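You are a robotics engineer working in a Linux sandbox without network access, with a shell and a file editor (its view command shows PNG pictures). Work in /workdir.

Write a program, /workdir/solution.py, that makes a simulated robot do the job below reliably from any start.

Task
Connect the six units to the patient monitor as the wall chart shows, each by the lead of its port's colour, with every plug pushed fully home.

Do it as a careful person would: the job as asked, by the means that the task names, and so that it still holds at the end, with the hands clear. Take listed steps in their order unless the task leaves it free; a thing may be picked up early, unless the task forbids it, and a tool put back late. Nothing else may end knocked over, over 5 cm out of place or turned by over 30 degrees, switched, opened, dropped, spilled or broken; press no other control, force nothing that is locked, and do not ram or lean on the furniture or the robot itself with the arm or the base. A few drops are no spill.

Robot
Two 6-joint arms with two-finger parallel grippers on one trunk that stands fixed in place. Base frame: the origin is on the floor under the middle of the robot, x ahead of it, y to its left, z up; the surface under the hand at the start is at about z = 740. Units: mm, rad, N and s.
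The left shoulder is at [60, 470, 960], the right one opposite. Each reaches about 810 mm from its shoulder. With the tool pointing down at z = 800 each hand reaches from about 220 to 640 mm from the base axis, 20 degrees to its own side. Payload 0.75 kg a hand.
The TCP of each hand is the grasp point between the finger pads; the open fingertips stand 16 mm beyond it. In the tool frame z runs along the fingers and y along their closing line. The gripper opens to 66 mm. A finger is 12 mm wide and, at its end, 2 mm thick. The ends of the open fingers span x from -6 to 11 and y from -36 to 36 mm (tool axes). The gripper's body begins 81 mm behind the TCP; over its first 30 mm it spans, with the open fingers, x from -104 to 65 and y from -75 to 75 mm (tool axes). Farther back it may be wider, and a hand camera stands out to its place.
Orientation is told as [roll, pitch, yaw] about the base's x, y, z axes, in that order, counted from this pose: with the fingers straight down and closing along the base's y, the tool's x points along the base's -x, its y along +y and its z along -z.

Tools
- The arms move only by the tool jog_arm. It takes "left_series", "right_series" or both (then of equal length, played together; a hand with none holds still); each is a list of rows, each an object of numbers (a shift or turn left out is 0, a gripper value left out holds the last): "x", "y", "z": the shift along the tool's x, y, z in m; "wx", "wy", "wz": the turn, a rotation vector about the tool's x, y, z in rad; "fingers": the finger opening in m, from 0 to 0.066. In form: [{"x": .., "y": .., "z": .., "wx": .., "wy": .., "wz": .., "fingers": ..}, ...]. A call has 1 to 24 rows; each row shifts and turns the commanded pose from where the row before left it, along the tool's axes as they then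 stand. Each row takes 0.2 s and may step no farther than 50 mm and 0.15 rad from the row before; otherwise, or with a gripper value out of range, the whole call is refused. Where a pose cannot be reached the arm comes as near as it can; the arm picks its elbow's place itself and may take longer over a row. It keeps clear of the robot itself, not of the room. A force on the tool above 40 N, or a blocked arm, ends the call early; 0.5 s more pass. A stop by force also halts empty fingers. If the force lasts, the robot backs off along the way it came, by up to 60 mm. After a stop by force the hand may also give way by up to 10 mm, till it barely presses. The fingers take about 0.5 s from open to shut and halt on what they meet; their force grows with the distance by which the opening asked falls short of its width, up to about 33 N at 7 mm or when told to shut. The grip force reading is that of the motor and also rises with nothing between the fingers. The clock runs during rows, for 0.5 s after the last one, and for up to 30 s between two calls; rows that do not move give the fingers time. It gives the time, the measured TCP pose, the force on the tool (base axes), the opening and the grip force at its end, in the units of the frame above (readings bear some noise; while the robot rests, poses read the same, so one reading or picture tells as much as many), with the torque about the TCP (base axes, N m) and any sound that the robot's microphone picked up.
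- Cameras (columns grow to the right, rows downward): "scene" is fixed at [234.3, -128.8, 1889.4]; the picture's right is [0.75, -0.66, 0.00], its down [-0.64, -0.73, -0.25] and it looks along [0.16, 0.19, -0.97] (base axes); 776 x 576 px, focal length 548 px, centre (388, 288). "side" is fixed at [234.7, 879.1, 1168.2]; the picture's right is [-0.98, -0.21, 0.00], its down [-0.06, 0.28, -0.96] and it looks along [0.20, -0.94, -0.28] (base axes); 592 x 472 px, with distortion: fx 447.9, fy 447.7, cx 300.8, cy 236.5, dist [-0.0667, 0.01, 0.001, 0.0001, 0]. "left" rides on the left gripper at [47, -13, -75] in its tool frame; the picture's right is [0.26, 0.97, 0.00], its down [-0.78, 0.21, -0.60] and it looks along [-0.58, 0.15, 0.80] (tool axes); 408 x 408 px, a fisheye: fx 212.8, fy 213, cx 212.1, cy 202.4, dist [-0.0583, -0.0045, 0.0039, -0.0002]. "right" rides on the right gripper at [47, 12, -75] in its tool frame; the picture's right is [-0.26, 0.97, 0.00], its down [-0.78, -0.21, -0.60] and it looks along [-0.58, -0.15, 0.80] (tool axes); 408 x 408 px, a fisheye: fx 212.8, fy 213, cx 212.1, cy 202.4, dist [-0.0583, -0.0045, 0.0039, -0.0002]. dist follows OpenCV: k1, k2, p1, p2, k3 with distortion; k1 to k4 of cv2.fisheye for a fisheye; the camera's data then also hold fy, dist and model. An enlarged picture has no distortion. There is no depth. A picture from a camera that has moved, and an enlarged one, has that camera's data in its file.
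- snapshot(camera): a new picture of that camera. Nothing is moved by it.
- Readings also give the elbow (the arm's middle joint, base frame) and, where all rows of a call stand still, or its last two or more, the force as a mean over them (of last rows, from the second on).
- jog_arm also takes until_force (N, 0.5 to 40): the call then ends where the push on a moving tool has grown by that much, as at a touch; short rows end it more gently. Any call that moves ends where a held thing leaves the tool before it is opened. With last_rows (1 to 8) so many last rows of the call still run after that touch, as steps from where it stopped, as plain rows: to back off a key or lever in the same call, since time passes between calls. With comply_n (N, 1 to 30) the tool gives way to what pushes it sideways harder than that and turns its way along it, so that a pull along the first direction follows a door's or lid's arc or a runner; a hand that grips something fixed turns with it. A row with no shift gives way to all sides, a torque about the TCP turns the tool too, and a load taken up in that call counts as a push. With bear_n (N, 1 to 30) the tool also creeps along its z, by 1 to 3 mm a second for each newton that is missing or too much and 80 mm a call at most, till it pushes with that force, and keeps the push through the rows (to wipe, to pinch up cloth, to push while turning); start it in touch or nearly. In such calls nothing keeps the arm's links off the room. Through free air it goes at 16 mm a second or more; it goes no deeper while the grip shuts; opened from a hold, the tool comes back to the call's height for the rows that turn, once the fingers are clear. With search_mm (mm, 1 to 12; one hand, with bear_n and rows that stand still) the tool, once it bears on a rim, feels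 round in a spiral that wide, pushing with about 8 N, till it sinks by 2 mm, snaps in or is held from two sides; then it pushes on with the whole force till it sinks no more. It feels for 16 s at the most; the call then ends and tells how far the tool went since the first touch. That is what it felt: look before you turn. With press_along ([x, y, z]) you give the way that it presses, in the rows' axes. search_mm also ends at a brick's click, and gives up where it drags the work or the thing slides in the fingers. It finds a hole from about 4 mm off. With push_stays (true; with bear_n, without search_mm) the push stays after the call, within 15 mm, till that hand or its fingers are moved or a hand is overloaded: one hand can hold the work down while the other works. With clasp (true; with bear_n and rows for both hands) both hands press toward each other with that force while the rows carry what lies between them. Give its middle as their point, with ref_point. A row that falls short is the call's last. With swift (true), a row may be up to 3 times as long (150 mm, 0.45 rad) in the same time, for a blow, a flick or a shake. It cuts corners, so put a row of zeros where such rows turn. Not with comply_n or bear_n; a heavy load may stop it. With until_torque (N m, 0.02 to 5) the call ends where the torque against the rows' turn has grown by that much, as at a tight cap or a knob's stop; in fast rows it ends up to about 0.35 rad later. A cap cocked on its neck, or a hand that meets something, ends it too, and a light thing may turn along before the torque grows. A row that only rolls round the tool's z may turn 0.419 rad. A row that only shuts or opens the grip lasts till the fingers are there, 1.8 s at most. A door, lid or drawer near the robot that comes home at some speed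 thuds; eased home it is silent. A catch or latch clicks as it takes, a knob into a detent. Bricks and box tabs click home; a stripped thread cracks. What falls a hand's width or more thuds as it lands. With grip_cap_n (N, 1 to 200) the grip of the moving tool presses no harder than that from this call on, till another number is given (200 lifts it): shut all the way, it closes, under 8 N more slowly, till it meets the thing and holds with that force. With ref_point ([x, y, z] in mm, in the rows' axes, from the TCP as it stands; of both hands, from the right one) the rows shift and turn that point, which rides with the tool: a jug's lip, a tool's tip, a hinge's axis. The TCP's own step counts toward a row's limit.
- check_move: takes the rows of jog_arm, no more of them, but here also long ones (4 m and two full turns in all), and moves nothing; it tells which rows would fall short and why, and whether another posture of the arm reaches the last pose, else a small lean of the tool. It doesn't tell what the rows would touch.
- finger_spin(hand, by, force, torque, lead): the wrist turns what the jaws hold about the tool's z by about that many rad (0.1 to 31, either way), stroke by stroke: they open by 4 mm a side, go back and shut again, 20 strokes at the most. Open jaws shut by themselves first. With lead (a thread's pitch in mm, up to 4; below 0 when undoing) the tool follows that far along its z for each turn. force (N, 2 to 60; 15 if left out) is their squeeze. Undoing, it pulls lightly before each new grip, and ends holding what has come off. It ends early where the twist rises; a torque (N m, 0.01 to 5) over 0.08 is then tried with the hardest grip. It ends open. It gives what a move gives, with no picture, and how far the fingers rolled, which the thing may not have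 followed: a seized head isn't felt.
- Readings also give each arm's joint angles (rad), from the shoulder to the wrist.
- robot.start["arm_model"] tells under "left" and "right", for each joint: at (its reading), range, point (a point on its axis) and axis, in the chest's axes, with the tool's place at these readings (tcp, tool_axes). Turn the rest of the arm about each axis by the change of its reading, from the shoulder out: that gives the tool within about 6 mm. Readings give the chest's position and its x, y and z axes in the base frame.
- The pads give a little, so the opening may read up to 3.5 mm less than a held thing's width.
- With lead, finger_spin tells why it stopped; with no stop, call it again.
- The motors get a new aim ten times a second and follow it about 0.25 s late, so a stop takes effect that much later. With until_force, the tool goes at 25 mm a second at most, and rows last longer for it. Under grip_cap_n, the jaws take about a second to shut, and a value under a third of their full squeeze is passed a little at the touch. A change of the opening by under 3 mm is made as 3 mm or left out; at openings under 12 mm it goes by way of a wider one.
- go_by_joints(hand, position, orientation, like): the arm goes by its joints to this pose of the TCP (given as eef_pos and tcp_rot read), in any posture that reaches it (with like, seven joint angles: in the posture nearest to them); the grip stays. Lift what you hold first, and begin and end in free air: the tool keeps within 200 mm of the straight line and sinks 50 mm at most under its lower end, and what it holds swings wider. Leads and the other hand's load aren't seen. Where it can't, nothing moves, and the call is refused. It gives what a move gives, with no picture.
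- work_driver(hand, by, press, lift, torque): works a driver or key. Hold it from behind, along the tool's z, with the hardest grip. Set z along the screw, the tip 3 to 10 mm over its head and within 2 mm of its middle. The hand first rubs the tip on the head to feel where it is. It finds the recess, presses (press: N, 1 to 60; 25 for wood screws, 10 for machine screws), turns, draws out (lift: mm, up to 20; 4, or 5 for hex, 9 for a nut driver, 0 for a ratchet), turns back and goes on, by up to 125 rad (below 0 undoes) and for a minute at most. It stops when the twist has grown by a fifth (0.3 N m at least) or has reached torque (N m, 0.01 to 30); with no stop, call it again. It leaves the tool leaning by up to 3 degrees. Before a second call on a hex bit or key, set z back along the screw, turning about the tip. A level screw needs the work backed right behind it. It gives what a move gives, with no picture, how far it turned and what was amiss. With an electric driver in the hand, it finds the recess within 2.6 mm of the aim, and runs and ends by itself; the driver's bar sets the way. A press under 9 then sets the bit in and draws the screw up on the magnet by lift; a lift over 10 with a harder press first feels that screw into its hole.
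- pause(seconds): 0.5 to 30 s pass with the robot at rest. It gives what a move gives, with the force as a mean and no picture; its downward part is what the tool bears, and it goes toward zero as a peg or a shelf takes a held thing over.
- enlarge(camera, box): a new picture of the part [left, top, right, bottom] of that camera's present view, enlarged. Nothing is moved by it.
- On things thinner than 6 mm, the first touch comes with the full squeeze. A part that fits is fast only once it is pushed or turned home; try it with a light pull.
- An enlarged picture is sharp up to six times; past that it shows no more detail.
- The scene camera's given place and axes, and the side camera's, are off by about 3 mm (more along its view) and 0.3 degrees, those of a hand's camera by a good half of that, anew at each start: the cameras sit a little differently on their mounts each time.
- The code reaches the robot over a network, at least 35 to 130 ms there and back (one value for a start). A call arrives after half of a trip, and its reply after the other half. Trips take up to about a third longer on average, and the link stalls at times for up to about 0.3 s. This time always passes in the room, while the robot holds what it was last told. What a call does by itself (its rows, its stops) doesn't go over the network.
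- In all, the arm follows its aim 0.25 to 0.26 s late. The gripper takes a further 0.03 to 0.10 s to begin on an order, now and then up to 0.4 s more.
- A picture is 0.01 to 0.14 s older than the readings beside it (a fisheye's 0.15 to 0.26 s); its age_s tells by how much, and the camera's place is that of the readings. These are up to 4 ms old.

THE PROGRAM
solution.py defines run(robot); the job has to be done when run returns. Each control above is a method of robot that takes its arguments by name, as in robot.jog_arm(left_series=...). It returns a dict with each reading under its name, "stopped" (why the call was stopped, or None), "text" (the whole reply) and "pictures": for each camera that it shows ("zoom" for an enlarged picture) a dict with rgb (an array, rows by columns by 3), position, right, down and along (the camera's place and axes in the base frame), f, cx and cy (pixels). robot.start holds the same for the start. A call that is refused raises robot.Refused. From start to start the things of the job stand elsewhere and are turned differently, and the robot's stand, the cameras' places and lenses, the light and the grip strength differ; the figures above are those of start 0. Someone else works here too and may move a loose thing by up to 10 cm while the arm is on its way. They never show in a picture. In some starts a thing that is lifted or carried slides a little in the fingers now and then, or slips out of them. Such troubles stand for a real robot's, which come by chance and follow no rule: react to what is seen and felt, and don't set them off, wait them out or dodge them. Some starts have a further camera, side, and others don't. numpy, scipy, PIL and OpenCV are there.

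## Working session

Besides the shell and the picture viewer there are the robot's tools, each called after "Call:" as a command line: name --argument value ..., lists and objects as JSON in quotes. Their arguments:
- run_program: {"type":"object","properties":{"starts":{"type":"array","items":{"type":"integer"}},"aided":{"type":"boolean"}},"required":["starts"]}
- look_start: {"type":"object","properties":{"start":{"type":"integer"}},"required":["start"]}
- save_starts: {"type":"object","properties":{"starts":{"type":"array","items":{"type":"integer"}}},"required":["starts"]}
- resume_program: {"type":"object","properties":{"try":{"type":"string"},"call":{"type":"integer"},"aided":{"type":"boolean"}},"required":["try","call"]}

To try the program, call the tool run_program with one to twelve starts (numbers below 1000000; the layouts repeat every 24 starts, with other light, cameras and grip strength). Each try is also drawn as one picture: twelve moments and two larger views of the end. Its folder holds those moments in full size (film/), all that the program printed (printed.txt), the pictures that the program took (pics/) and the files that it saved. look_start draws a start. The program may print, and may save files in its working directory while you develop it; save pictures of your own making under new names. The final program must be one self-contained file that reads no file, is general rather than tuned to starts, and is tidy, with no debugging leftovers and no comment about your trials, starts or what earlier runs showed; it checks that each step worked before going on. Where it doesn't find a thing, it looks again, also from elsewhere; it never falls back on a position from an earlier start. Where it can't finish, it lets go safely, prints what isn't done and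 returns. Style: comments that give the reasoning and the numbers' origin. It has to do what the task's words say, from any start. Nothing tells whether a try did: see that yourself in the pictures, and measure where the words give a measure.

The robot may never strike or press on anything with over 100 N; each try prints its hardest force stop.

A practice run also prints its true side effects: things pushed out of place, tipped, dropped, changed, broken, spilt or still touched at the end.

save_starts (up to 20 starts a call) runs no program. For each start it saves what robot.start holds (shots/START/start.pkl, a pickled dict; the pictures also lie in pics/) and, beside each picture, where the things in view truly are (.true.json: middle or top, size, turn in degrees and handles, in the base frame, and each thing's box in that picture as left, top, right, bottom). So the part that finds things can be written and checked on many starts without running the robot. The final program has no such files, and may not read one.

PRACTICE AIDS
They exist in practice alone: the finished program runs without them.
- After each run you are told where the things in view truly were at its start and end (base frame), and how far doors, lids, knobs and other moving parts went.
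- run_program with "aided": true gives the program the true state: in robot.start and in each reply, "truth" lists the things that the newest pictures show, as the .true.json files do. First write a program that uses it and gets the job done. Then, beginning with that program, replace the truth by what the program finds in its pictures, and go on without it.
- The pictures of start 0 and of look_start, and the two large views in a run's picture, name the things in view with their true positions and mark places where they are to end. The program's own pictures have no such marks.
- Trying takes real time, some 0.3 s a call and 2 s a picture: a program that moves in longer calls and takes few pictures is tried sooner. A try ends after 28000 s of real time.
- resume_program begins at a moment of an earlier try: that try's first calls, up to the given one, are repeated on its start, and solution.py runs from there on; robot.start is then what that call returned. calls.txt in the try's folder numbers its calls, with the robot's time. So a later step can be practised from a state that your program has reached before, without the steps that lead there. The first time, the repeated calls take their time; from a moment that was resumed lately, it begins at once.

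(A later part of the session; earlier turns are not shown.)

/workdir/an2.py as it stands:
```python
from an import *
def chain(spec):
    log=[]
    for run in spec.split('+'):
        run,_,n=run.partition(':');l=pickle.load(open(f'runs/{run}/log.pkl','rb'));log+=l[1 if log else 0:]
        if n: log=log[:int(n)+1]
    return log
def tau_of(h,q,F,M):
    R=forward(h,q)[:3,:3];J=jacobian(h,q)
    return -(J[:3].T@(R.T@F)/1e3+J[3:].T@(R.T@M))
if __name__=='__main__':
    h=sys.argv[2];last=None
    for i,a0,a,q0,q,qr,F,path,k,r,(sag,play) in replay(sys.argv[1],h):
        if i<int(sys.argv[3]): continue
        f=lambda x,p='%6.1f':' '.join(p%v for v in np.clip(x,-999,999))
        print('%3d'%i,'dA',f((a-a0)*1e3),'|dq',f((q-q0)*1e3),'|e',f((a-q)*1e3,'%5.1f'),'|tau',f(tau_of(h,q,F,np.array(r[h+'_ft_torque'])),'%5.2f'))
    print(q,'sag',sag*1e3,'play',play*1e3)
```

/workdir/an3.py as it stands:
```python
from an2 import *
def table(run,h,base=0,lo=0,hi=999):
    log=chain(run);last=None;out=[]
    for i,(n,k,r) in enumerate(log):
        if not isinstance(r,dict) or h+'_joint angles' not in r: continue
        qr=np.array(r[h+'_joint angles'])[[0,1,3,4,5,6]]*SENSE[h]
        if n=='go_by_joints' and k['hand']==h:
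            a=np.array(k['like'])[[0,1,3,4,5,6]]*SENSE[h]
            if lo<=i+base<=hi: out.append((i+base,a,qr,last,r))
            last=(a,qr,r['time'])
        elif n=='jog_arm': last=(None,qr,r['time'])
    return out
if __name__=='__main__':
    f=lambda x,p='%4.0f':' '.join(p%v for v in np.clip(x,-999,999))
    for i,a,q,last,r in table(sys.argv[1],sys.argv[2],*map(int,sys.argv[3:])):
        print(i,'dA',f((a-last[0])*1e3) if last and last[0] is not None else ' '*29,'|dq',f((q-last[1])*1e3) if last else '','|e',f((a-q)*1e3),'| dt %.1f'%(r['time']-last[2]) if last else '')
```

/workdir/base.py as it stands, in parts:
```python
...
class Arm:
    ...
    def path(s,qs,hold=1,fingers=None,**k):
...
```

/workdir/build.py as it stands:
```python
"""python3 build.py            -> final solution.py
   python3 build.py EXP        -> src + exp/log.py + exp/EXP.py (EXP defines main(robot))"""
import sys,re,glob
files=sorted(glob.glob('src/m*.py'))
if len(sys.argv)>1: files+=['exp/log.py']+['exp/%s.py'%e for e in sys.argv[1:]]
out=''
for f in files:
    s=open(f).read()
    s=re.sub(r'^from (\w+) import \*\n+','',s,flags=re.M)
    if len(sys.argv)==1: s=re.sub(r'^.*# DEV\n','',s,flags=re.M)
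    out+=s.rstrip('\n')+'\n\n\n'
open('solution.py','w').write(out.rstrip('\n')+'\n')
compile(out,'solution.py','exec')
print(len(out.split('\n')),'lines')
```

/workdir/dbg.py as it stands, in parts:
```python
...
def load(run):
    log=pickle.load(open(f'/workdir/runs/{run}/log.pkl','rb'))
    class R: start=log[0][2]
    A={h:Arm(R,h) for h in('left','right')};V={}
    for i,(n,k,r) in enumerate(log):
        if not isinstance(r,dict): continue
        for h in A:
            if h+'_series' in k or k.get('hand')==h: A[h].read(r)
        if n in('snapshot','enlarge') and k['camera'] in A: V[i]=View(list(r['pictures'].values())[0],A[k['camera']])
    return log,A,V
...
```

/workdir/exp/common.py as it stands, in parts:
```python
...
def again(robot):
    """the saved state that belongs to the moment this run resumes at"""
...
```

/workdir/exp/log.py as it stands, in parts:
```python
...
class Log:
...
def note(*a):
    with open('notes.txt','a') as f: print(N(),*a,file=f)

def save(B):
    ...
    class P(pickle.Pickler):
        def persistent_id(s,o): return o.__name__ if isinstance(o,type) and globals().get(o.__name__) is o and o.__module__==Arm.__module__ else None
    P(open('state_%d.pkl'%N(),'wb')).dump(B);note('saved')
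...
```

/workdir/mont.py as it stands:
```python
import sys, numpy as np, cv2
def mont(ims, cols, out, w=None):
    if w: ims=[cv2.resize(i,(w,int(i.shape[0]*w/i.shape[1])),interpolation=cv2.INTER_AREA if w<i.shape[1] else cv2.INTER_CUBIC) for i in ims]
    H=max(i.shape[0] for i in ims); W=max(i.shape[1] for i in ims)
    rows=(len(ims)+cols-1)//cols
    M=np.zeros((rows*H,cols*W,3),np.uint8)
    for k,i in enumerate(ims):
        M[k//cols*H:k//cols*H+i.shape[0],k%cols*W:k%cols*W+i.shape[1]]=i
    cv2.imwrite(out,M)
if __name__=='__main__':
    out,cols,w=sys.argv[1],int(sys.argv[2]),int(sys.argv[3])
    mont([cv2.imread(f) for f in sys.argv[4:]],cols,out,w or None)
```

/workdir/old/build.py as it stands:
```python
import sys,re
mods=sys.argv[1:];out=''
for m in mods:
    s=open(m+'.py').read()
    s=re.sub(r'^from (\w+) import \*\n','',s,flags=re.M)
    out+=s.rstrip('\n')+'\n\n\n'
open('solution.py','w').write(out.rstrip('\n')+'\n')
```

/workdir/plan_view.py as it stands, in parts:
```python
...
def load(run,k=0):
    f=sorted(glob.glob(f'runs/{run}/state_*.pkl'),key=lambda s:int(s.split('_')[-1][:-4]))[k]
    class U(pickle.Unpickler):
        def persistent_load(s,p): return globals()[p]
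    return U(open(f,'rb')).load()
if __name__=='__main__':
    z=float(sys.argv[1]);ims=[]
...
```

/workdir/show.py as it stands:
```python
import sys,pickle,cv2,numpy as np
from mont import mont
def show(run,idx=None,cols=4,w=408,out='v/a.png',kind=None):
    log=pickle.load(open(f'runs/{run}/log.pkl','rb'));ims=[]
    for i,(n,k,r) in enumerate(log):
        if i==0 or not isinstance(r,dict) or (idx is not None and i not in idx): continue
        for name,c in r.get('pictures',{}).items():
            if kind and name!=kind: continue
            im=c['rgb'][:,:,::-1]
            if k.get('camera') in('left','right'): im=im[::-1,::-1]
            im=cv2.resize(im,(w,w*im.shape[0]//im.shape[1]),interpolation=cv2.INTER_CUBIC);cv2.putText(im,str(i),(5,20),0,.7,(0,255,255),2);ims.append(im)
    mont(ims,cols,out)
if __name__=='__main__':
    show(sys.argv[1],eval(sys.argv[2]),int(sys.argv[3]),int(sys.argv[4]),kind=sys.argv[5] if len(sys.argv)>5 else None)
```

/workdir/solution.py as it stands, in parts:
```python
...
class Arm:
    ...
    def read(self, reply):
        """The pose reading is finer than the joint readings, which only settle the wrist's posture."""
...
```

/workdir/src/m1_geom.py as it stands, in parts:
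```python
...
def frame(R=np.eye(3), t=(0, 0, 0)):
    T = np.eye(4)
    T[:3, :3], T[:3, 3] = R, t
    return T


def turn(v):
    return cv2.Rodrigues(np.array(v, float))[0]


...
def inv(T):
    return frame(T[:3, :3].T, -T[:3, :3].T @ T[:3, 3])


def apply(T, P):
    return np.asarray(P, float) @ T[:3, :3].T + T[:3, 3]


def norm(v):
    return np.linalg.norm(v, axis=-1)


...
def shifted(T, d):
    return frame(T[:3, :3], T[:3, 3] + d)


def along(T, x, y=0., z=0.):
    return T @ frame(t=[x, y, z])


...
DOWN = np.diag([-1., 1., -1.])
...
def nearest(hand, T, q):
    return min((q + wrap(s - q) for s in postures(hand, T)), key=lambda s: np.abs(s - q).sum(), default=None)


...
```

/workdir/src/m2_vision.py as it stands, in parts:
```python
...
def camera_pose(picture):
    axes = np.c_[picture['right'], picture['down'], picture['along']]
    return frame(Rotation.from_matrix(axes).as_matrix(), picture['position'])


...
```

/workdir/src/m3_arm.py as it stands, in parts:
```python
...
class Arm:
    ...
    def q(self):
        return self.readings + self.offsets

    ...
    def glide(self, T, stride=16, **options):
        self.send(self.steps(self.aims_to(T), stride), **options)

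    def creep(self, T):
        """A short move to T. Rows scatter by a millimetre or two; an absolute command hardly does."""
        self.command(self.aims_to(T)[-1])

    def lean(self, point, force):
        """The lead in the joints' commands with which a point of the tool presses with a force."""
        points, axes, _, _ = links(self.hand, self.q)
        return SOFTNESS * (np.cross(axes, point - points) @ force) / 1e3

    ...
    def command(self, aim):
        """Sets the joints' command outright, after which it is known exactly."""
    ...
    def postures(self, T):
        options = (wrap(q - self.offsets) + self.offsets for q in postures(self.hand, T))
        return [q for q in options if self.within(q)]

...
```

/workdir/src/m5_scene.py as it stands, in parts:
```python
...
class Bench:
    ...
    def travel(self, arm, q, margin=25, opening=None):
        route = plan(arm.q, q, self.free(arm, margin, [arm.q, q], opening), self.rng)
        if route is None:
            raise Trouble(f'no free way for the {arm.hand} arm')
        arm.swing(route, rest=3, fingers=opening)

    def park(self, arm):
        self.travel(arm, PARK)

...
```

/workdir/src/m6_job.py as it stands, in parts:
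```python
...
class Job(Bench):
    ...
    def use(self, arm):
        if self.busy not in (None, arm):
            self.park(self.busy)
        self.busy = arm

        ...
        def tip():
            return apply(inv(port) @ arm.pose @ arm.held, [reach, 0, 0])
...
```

Call:
resume_program --try "027_start7" --call 52

```text
start 7: the program crashed; ended at 149 s after 33 calls; force stops 1, the hardest at 46 N; side effects: pm power is still touched; picture: runs/028_start7/film.png
truly, at the start (base frame, mm): red lead middle [360.0, 202.0, 743.0]; red plug middle [326.0, 326.0, 747.0], turned 17.0 degrees; red plug middle [370.0, 339.0, 747.0], turned 17.0 degrees; blue lead middle [454.0, 201.0, 744.0]; blue plug middle [450.0, 303.0, 747.0], turned -24.0 degrees; blue plug middle [492.0, 285.0, 747.0], turned -24.0 degrees; yellow lead middle [387.0, 4.0, 743.0]; yellow plug middle [352.0, 102.0, 747.0], turned 7.0 degrees; yellow plug middle [398.0, 107.0, 747.0], turned 7.0 degrees; orange lead middle [438.0, 94.0, 743.0]; orange plug middle [425.0, -8.0, 747.0], turned -174.0 degrees; orange plug middle [470.0, -4.0, 747.0], turned -174.0 degrees; green lead middle [307.0, -177.0, 743.0]; green plug middle [350.0, -300.0, 747.0], turned -151.0 degrees; green plug middle [387.0, -279.0, 747.0], turned -153.0 degrees; black lead middle [431.0, -247.0, 743.0]
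truly, at the end (base frame, mm): red lead middle [360.0, 202.0, 743.0]; red plug middle [326.0, 326.0, 747.0], turned 17.0 degrees; red plug middle [370.0, 339.0, 747.0], turned 17.0 degrees; blue lead middle [454.0, 201.0, 744.0]; blue plug middle [450.0, 303.0, 747.0], turned -24.0 degrees; blue plug middle [492.0, 285.0, 747.0], turned -24.0 degrees; yellow lead middle [387.0, 4.0, 743.0]; yellow plug middle [352.0, 102.0, 747.0], turned 7.0 degrees; yellow plug middle [398.0, 107.0, 747.0], turned 7.0 degrees; orange lead middle [438.0, 94.0, 743.0]; orange plug middle [425.0, -8.0, 747.0], turned -174.0 degrees; orange plug middle [470.0, -4.0, 747.0], turned -174.0 degrees; green lead middle [307.0, -177.0, 743.0]; green plug middle [350.0, -300.0, 747.0], turned -151.0 degrees; green plug middle [387.0, -279.0, 747.0], turned -153.0 degrees; black lead middle [431.0, -247.0, 743.0]
restored 027_start7/state_52.key 0.7
calls 33 real 29 s, in calls 29 s
Traceback (most recent call last):
  File "solution.py", line 1226, in run
    try: main(robot)
         ~~~~^^^^^^^
  File "solution.py", line 1299, in main
    A.relax();A.glide(shifted(A.pose,-40*ax))
    ~~~~~~~^^
  File "solution.py", line 653, in relax
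    self.send(np.linspace(self.aim, self.readings + sag + .5 * self.slack, 4)[1:])
    ~~~~~~~~~^^^^^^^^^^^^^^^^^^^^^^^^^^^^^^^^^^^^^^^^^^^^^^^^^^^^^^^^^^^^^^^^^^^^^
  File "solution.py", line 586, in send
    self.check()
    ~~~~~~~~~~^^
  File "solution.py", line 671, in check
    raise Trouble(f'the {self.hand} arm was stopped: {self.reply["stopped"] or "out of reach"}')
<run_path>.Trouble: the right arm was stopped: stopped in row 1 (right hand): the force on the tool passed its limit at 46 N (the readings are from after the stop); the commanded pose is now the measured one
```

```bash
cd /workdir && cat runs/028_start7/notes.txt
```

```text
56 black 0 [ -7.8   2.9 -11.8] [-7.  0. -0.] [-4. -9.  3.  5.  6. -7.]
57 black 0 [ -5.8   2.4 -10.5] [-11.  -1.   2.] [ -6.  -5.  -2.  10.  -1. -12.]
58 black 0 [-3.4  3.4 -8.8] [-12.  -2.   2.] [ -7.  -1.  -2.  13.  -0. -11.]
59 black 0 [-0.7  3.7 -7.8] [-13.  -2.   4.] [ -7.   1.  -2.  14.  -0. -10.]
60 black 0 [ 2.7  4.  -7.6] [-12.  -1.   3.] [ -8.  -0.  -1.  15.  -3. -11.]
61 black 0 [ 5.7  4.5 -7.2] [-12.  -2.   3.] [ -8.   2.  -2.  17.  -2. -13.]
62 black 0 [ 8.8  4.6 -7.1] [-13.  -2.   3.] [-9.  2. -1. 13. -0. -9.]
63 black 0 [11.8  5.2 -6.9] [-13.  -1.   4.] [-10.   2.  -1.   8.  -0.  -5.]
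64 black 0 [14.7  4.3 -7.6] [-13.  -2.   4.] [-8.  1. -1. 10.  1. -2.]
65 black 0 [17.   4.6 -7.9] [-14.  -1.   4.] [-9.  2. -2.  6.  2.  2.]
66 black 0 [19.4  4.5 -7.7] [-13.  -1.   3.] [-10.   1.  -2.   7.  -0.   1.]
67 black 0 [22.1  4.8 -7.7] [-13.  -2.   4.] [-10.   1.  -1.   5.   0.   1.]
68 black 0 [25.3  4.9 -6.9] [-13.  -1.   3.] [-9.  2.  0.  7.  1.  2.]
69 black 0 [27.9  5.1 -7.3] [-13.  -1.   3.] [-10.   2.  -1.   3.   1.   4.]
70 black 0 [30.9  5.5 -7.2] [-13.  -2.   4.] [-11.   2.   1.  -2.   2.   9.]
71 black 0 [34.   5.5 -7.2] [-12.  -1.   3.] [-11.   1.   2.  -3.   2.  10.]
72 black 0 [36.3  5.7 -7.6] [-13.  -1.   3.] [-12.   1.  -1.   1.   1.   6.]
73 black 0 [38.9  5.7 -7.8] [-13.  -1.   4.] [-12.   0.   1.  -0.   1.   7.]
74 black 0 [39.9  6.5 -8.9] [-15.  -1.   4.] [-14.   0.  -2.  -4.   1.  10.]
75 black 2 [40.2  7.6 -9.4] [-17.  -0.   5.] [-19.  -1.  -6.   2.   7.   7.]
76 black 4 [40.4  8.7 -9.5] [-20.  -1.   6.] [-23.  -2.  -7.   5.  15.   9.]
77 black 6 [ 40.6   8.8 -10. ] [-23.  -1.   6.] [-26.  -5. -11.  13.  16.  -3.]
78 black 8 [ 40.5   8.4 -10.1] [-24.  -1.   7.] [-30.  -5. -15.   3.  16.   3.]
79 black 10 [ 40.6   8.5 -10. ] [-26.  -1.   4.] [-34.  -6. -16.  -1.  20.   9.]
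80 black 12 [ 40.9   9.  -10. ] [-29.   0.   7.] [-36.  -7. -20.  14.  25.  -8.]
81 black 14 [ 41.    7.6 -10.1] [-32.  -3.   7.] [-40.  -8. -24.   2.  22.  13.]
82 black 16 [ 41.    7.6 -10. ] [-35.  -1.   9.] [-43.  -9. -27.   1.  24.   6.]
83 black 18 [ 41.    7.4 -10.1] [-35.  -1.   6.] [-47. -10. -30.  -2.  25.   9.]
84 black 20 [ 41.1   7.4 -10.1] [-38.  -0.   8.] [-51. -11. -33.   1.  27.   6.]
```

View /workdir/runs/028_start7/film.png

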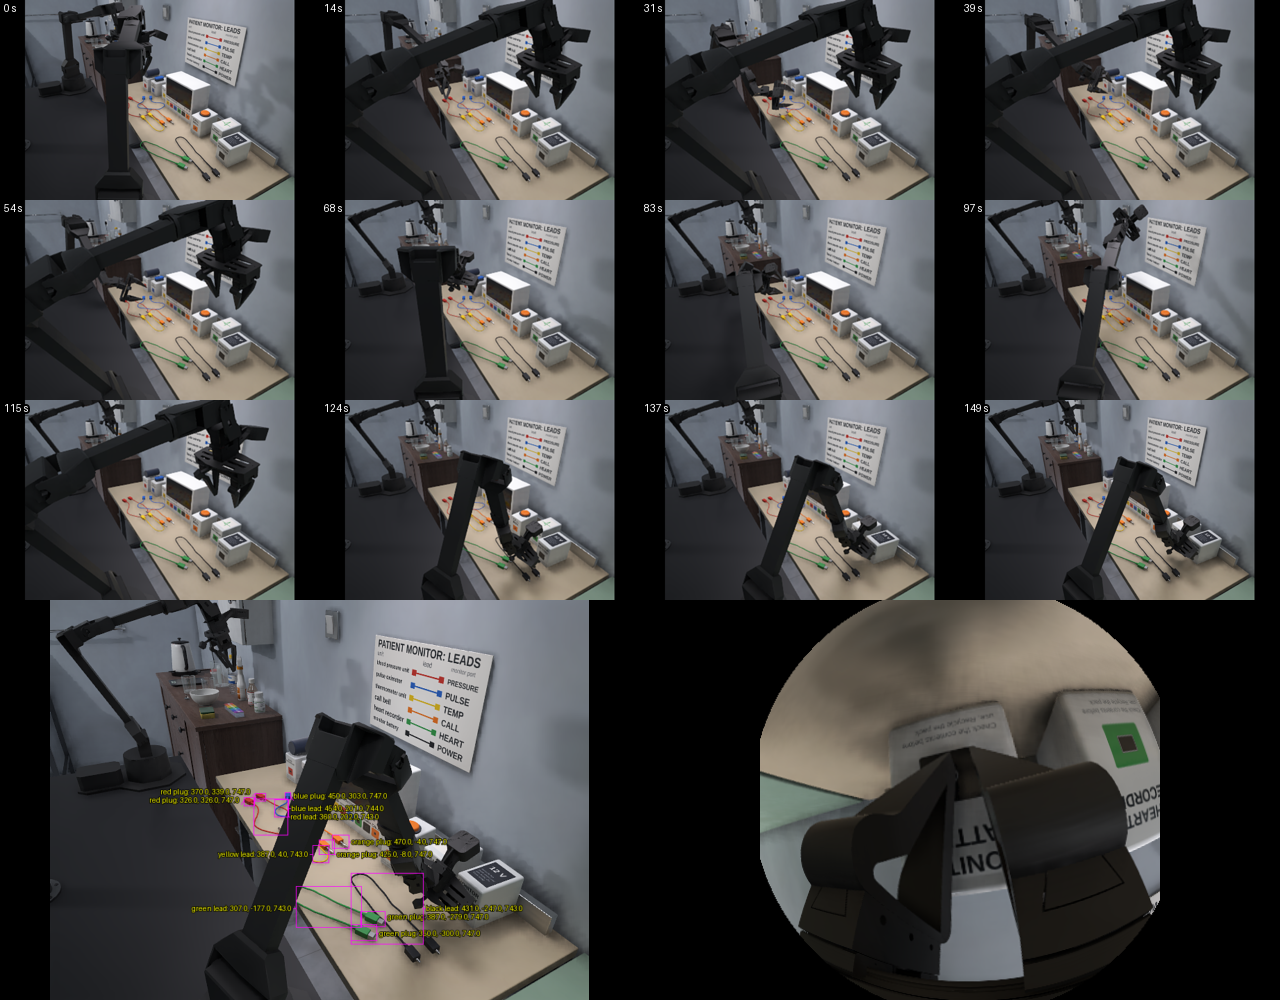

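```bash
cd /workdir && cat > exp/e8.py <<'EOF'
def main(robot):
    B=again(robot)
    for col in ('blue','yellow'):
        A=B.arms[0];P=B.devices[col];ax=P[:3,0];B.use(A)
        G=frame(turn([0,-np.radians(50),0])@DOWN);G[:3,3]=-G[:3,:3]@[10,0,15.5]+[0,0,0]
        at=lambda d:along(P,d,0,-8)@G;tip=lambda:apply(A.pose,[10,0,15.5])
        B.travel(A,min(A.postures(at(-40)),key=lambda q:norm(q-A.q)-3*np.sign(q[4])),opening=8);A.glide(at(-18));A.creep(at(-10))
        lead=A.aim-A.q;F=0
        for i in range(36):
            d=apply(inv(P),tip())[0];aim=nearest(A.hand,at(d+5),A.q)+lead+A.lean(tip(),F*ax)
            A.command(aim);p=apply(inv(P),tip());note(col,F,p.round(1),(P[:3,:3].T@A.force).round(),(1e3*(A.aim-A.q-lead)).round())
            if p[0]-d<2: F+=2
            if F>12: break
        A.command(A.readings+lead);A.glide(shifted(A.pose,-80*ax))
    B.park(A);robot.snapshot(camera='scene')
EOF
python3 build.py common e8
```

```text
1303 lines
```

Call:
resume_program --try "027_start1" --call 54

```text
start 1: the program ran to its end; ended at 192 s after 54 calls; force stops 0; side effects: none; picture: runs/029_start1/film.png
truly, at the start (base frame, mm): red lead middle [382.0, 382.0, 743.0]; red plug middle [395.0, 494.0, 747.0], turned 21.0 degrees; red plug middle [438.0, 510.0, 747.0], turned 21.0 degrees; blue lead middle [433.0, 214.0, 743.0]; blue plug middle [384.0, 332.0, 747.0], turned 12.0 degrees; blue plug middle [429.0, 342.0, 747.0], turned 12.0 degrees; yellow lead middle [314.0, 21.0, 743.0]; yellow plug middle [304.0, 120.0, 747.0], turned 0.0 degrees; yellow plug middle [350.0, 120.0, 747.0], turned 0.0 degrees; orange lead middle [366.0, 90.0, 746.0]; orange plug middle [342.0, -10.0, 747.0], turned 180.0 degrees;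 orange plug middle [388.0, -10.0, 747.0], turned 179.0 degrees; green lead middle [336.0, -294.0, 743.0]; green plug middle [298.0, -416.0, 747.0], turned 168.0 degrees; green plug middle [343.0, -425.0, 747.0], turned 168.0 degrees; black lead middle [373.0, -111.0, 743.0]
truly, at the end (base frame, mm): red lead middle [382.0, 382.0, 743.0]; red plug middle [395.0, 494.0, 747.0], turned 21.0 degrees; red plug middle [438.0, 510.0, 747.0], turned 21.0 degrees; blue lead middle [433.0, 214.0, 743.0]; blue plug middle [384.0, 332.0, 747.0], turned 12.0 degrees; blue plug middle [429.0, 342.0, 747.0], turned 12.0 degrees; yellow lead middle [314.0, 21.0, 743.0]; yellow plug middle [304.0, 120.0, 747.0], turned 0.0 degrees; yellow plug middle [350.0, 120.0, 747.0], turned 0.0 degrees; orange lead middle [366.0, 90.0, 746.0]; orange plug middle [342.0, -10.0, 747.0], turned 180.0 degrees; orange plug middle [388.0, -10.0, 747.0], turned 179.0 degrees; green lead middle [336.0, -294.0, 743.0]; green plug middle [298.0, -416.0, 747.0], turned 168.0 degrees; green plug middle [343.0, -425.0, 747.0], turned 168.0 degrees; black lead middle [373.0, -111.0, 743.0]
restored 027_start1/state_54.key 0.4
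calls 54 real 56 s, in calls 55 s
```

```bash
cd /workdir && cat runs/029_start1/notes.txt | cut -c1-90 && python3 - <<'EOF'
import pickle,cv2,numpy as np
from plan_view import *
B=load('027_start1');ims=[]
for run,k in (('027_start1',0),('029_start1',-1)):
    c=pickle.load(open(f'runs/{run}/log.pkl','rb'))[k][2]['pictures']['scene']
    y,x=np.meshgrid(np.arange(520,80,-.7),np.arange(760,380,-.7));P=np.stack([x,y,780+0*x],-1)
    X=apply(inv(camera_pose(c)),P);uv=(X[...,:2]/X[...,2:]*c['f']+[c['cx'],c['cy']]).astype(np.float32)
    ims.append(cv2.remap(c['rgb'][:,:,::-1].copy(),uv,None,cv2.INTER_CUBIC))
mont(ims,2,'v/a.png')
EOF
```

```text
60 blue 0 [-6.8 -0.3 -8.2] [-5.  3.  4.] [ 3.  2. -3.  4.  2. -3.]
61 blue 0 [-4.8 -0.8 -9. ] [-7.  5.  4.] [ 6.  2. -5.  5.  3. -4.]
62 blue 2 [-1.3  0.  -8.9] [-7.  2.  3.] [ 8. -0. -3. 10.  6. -8.]
63 blue 2 [ 2.6  0.2 -8.9] [-6.  3.  3.] [ 7. -1. -4.  6.  4. -3.]
64 blue 2 [ 6.6  0.3 -8.7] [-9.  3.  4.] [ 7. -1. -3.  6.  4. -4.]
65 blue 2 [10.7  0.9 -8.6] [-7.  4.  3.] [ 5.  1. -4.  6.  8. -8.]
66 blue 2 [14.4  0.4 -8.7] [-7.  4.  3.] [ 5.  2. -5.  4.  8. -5.]
67 blue 2 [18.4  0.7 -8.6] [-6.  4.  2.] [ 4.  1. -5.  4.  8. -8.]
68 blue 2 [22.1  0.5 -8.5] [-8.  3.  4.] [  6.   2.  -5.   8.   7. -11.]
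69 blue 2 [25.8  0.3 -8.5] [-8.  4.  2.] [  6.   2.  -5.   7.   8. -10.]
70 blue 2 [29.4  0.3 -8.5] [-8.  4.  4.] [  7.   2.  -4.  11.   7. -13.]
71 blue 2 [33.1  0.3 -8.6] [-7.  5.  3.] [  6.   2.  -5.   7.   8. -10.]
72 blue 2 [37.  -0.  -8.7] [-7.  4.  3.] [  6.   1.  -4.   6.   9. -10.]
73 blue 2 [40.3 -0.1 -8.7] [-8.  4.  4.] [  7.   1.  -5.   9.   7. -10.]
74 blue 2 [43.6 -0.3 -8.6] [-7.  4.  3.] [  8.   1.  -4.  11.   7. -13.]
75 blue 2 [47.3 -0.6 -8.8] [-8.  3.  3.] [  7.   0.  -2.  11.   8. -13.]
76 blue 2 [47.9 -0.3 -9.1] [-19.   8.  12.] [ 12.   4. -10.  19.   6. -15.]
77 blue 4 [48.1 -0.7 -9.3] [-20.   9.  13.] [ 20.   3. -14.  14.   6.  -6.]
78 blue 6 [48.1 -0.6 -9.3] [-24.   8.  13.] [ 26.   2. -18.  14.   7.  -5.]
79 blue 8 [48.1 -0.5 -9.3] [-26.   9.  12.] [ 33.   2. -19.  22.   9. -12.]
80 blue 10 [48.1 -0.5 -9.3] [-27.   9.  13.] [ 39.   1. -22.  23.  11. -13.]
81 blue 12 [48.2 -0.4 -9.3] [-28.   8.  12.] [ 45.  -0. -25.  22.  12.  -9.]
87 yellow 0 [ -8.5  -1.6 -10.5] [-7.  4.  3.] [ 6. -2. -5. -5.  2. 10.]
88 yellow 2 [-5.5 -2.8 -9. ] [-8.  3.  4.] [10. -1. -5. -7.  9.  7.]
89 yellow 2 [-2.5 -2.8 -9.1] [-8.  2.  3.] [ 11.  -2.  -7. -16.   5.  18.]
90 yellow 2 [ 0.7 -2.7 -9. ] [-8.  3.  3.] [ 10.  -2.  -6. -16.   5.  15.]
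91 yellow 2 [ 4.4 -2.8 -9. ] [-8.  3.  3.] [ 10.  -3.  -3. -10.   5.  10.]
92 yellow 2 [ 7.4 -2.7 -8.7] [-8.  3.  5.] [ 11.  -1.  -7. -15.   4.  16.]
93 yellow 2 [10.4 -2.9 -8.9] [-8.  4.  3.] [ 11.  -1.  -6. -12.   5.  11.]
94 yellow 2 [13.7 -3.  -8.8] [-8.  3.  2.] [ 10.  -1.  -6. -16.   7.  13.]
95 yellow 2 [17.  -3.1 -9.3] [-8.  3.  3.] [ 11.  -2.  -5. -15.   6.  15.]
96 yellow 2 [20.1 -3.  -9. ] [-8.  3.  3.] [ 11.  -2.  -5. -11.   6.  11.]
97 yellow 2 [23.7 -2.7 -8.6] [-9.  3.  3.] [ 10.  -1.  -4. -10.   7.   8.]
98 yellow 2 [ 24.9  -3.3 -10.5] [-11.   4.   4.] [13. -2. -8. -5.  8.  6.]
99 yellow 4 [ 25.1  -4.2 -11.5] [-13.   4.   4.] [ 23.  -5. -10.  -2.   7.   3.]
100 yellow 6 [ 25.5  -4.  -11.5] [-17.   5.   5.] [ 29.  -6. -13.  -2.   9.  -1.]
101 yellow 8 [ 25.8  -4.5 -11.5] [-20.   4.   8.] [ 35.  -7. -15.   1.  13.   7.]
102 yellow 10 [ 25.8  -4.  -11.5] [-24.   7.   9.] [ 42.  -7. -18.   7.  12.  -3.]
103 yellow 12 [ 25.8  -3.9 -11.5] [-25.   5.   6.] [ 49.  -8. -21.   9.  15.  -9.]
```

View /workdir/v/a.png

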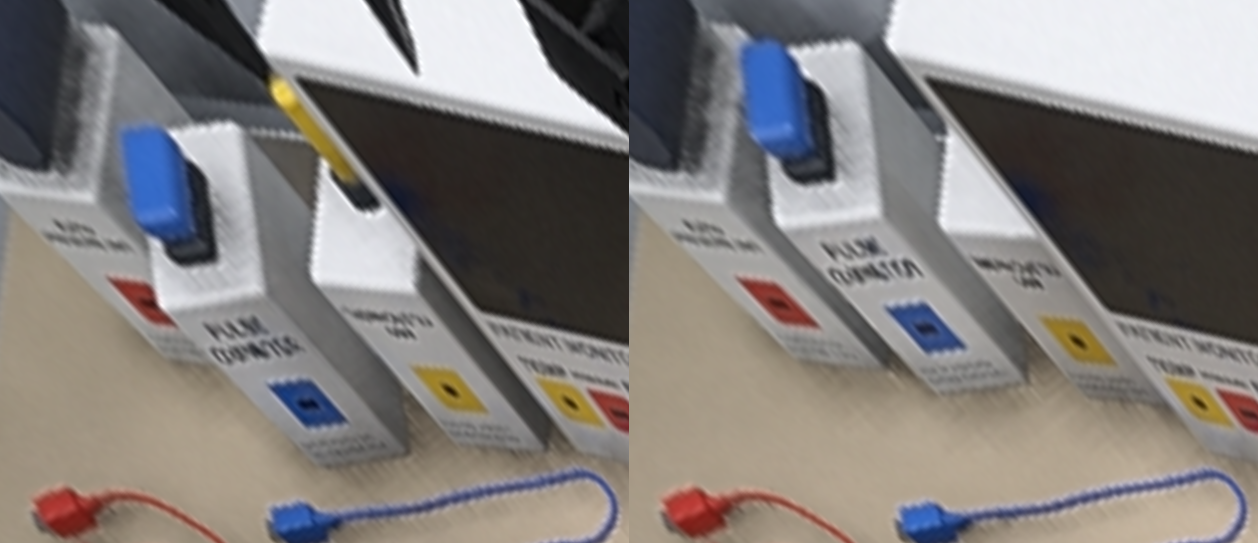

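```bash
cd /workdir
python3 an3.py 025_start0 right 70 70 78; python3 an3.py 029_start1 left 54 58 74;python3 an3.py 028_start7 right 52 54 70
```

```text
72 dA                               |dq  -19    9   -9    4  -10   -2 |e    0   -7  -13   -6   -4    2 | dt 0.9
73 dA   -3   12  -29    4   12  -19 |dq    0   12  -28    7    5  -18 |e   -3   -7  -14   -9    3    1 | dt 0.8
74 dA   -9    8  -17    1    2  -14 |dq   -9    7  -16    0    5  -15 |e   -2   -5  -15   -8    1    2 | dt 0.9
75 dA   -4    5   -7    2  -11   -4 |dq   -2   11  -14    0   -5   -6 |e   -4  -12   -9   -6   -5    3 | dt 0.8
77 dA   -7   -2   -1    5    1   -7 |dq   -9    0   -1    0   -2   -7 |e   -2  -14   -8   -1   -2    3 | dt 1.1
59 dA                               |dq   12    7  -25   -9  -14   29 |e    4   -4  -11   -1   -3    3 | dt 0.8
60 dA   14    3  -10    5   -8    5 |dq   12    4   -8    4   -9    4 |e    6   -5  -13    0   -2    4 | dt 0.8
61 dA    7    3   -9    1   -5    7 |dq    3    2   -7    0   -7    9 |e   10   -3  -15    1    1    2 | dt 0.7
62 dA   11    1   -8    2   -1    4 |dq    9    3   -7    0   -5    5 |e   12   -5  -16    3    4    1 | dt 0.8
63 dA    8    4  -10    1   -5    7 |dq    9    4  -11    1   -6    5 |e   10   -5  -14    3    5    3 | dt 0.8
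64 dA    8    4  -11    1   -6    8 |dq    9    5  -12    2   -5    9 |e   10   -6  -14    2    4    2 | dt 0.7
65 dA    8    4  -12    1   -6    9 |dq   10    2  -11   -2   -9   14 |e    8   -4  -14    5    7   -3 | dt 0.8
66 dA    8    5  -12    0   -6    9 |dq    7    5  -10    2   -7    7 |e    9   -4  -16    3    8   -1 | dt 0.8
67 dA    7    4  -11   -0   -6    8 |dq    9    3  -12   -2   -5   10 |e    8   -3  -14    5    7   -3 | dt 0.8
68 dA    8    5  -12   -0   -6    9 |dq    7    6  -11   -1   -5   11 |e    9   -4  -15    5    6   -4 | dt 0.7
69 dA    7    4  -11   -1   -6    9 |dq    7    3  -10    0   -5    8 |e    9   -3  -16    4    5   -4 | dt 0.8
70 dA    7    4  -11   -1   -6    9 |dq    7    5  -12   -2   -7   11 |e    9   -4  -16    5    6   -6 | dt 0.8
71 dA    7    4  -11   -1   -6    9 |dq    7    6  -13   -4   -5   10 |e    9   -5  -14    8    6   -7 | dt 0.7
72 dA    7    4  -11   -2   -6    9 |dq    7    3  -10    0   -7    7 |e    9   -4  -15    7    7   -5 | dt 0.8
73 dA    7    5  -12   -2   -6   10 |dq    5    5  -11   -1   -4    9 |e   11   -4  -16    6    5   -5 | dt 0.8
74 dA    6    4  -10   -2   -5    9 |dq    5    4  -12   -4   -5   11 |e   12   -4  -14    8    5   -7 | dt 0.8
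55 dA                               |dq   -2   17  -20   -3  -30  -14 |e  -11   -9  -21  -15    3    6 | dt 0.8
56 dA   -6   -9    1   -8   13   10 |dq   -2    0   -2  -16    9   21 |e  -16  -17  -18   -8    7   -5 | dt 0.7
57 dA   -3    4   -9    4   -5   -7 |dq   -2    0   -5   -3    0   -3 |e  -17  -14  -22   -1    2   -9 | dt 0.8
58 dA   -3    3   -7    3   -4   -6 |dq   -1    0   -7    1   -4   -7 |e  -18  -11  -22    1    3   -7 | dt 0.8
59 dA   -3    4   -9    4   -4   -7 |dq   -2    2   -7    2   -5   -7 |e  -19   -9  -24    3    3   -8 | dt 0.7
60 dA   -3    4  -10    5   -5   -8 |dq   -3    3  -11    5   -3   -9 |e  -19   -8  -22    3    1   -7 | dt 0.8
61 dA   -4    5  -12    6   -6  -11 |dq   -4    4  -12    7   -5  -11 |e  -20   -7  -23    2   -0   -6 | dt 0.7
62 dA   -3    5  -11    6   -5  -10 |dq   -2    5  -12    9   -7  -12 |e  -21   -8  -22   -1    2   -4 | dt 0.8
63 dA   -4    5  -11    6   -6  -10 |dq   -3    3  -11   11   -6  -14 |e  -22   -6  -22   -6    2    0 | dt 0.8
64 dA   -3    5  -11    7   -6  -10 |dq   -5    6  -12    1   -7  -10 |e  -20   -7  -21   -1    3   -0 | dt 0.7
65 dA   -3    4  -11    7   -5  -10 |dq   -2    5   -9   13   -5  -16 |e  -21   -8  -23   -7    3    6 | dt 0.8
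66 dA   -2    4   -8    5   -4   -8 |dq   -4    3   -8    3   -3   -5 |e  -20   -7  -23   -5    2    3 | dt 0.8
67 dA   -3    4   -9    6   -4   -9 |dq   -1    4   -9    9   -6  -11 |e  -21   -7  -23   -8    4    5 | dt 0.7
68 dA   -3    4  -10    7   -5  -10 |dq   -4    3  -14    9   -7  -14 |e  -20   -6  -19  -10    6    9 | dt 0.8
69 dA   -3    5  -12    9   -6  -13 |dq   -2    6  -11   10   -3  -12 |e  -22   -7  -20  -11    3    8 | dt 0.8
70 dA   -3    4  -10    7   -5  -10 |dq   -3    5  -10   12   -7  -16 |e  -21   -8  -20  -16    6   14 | dt 0.7
```

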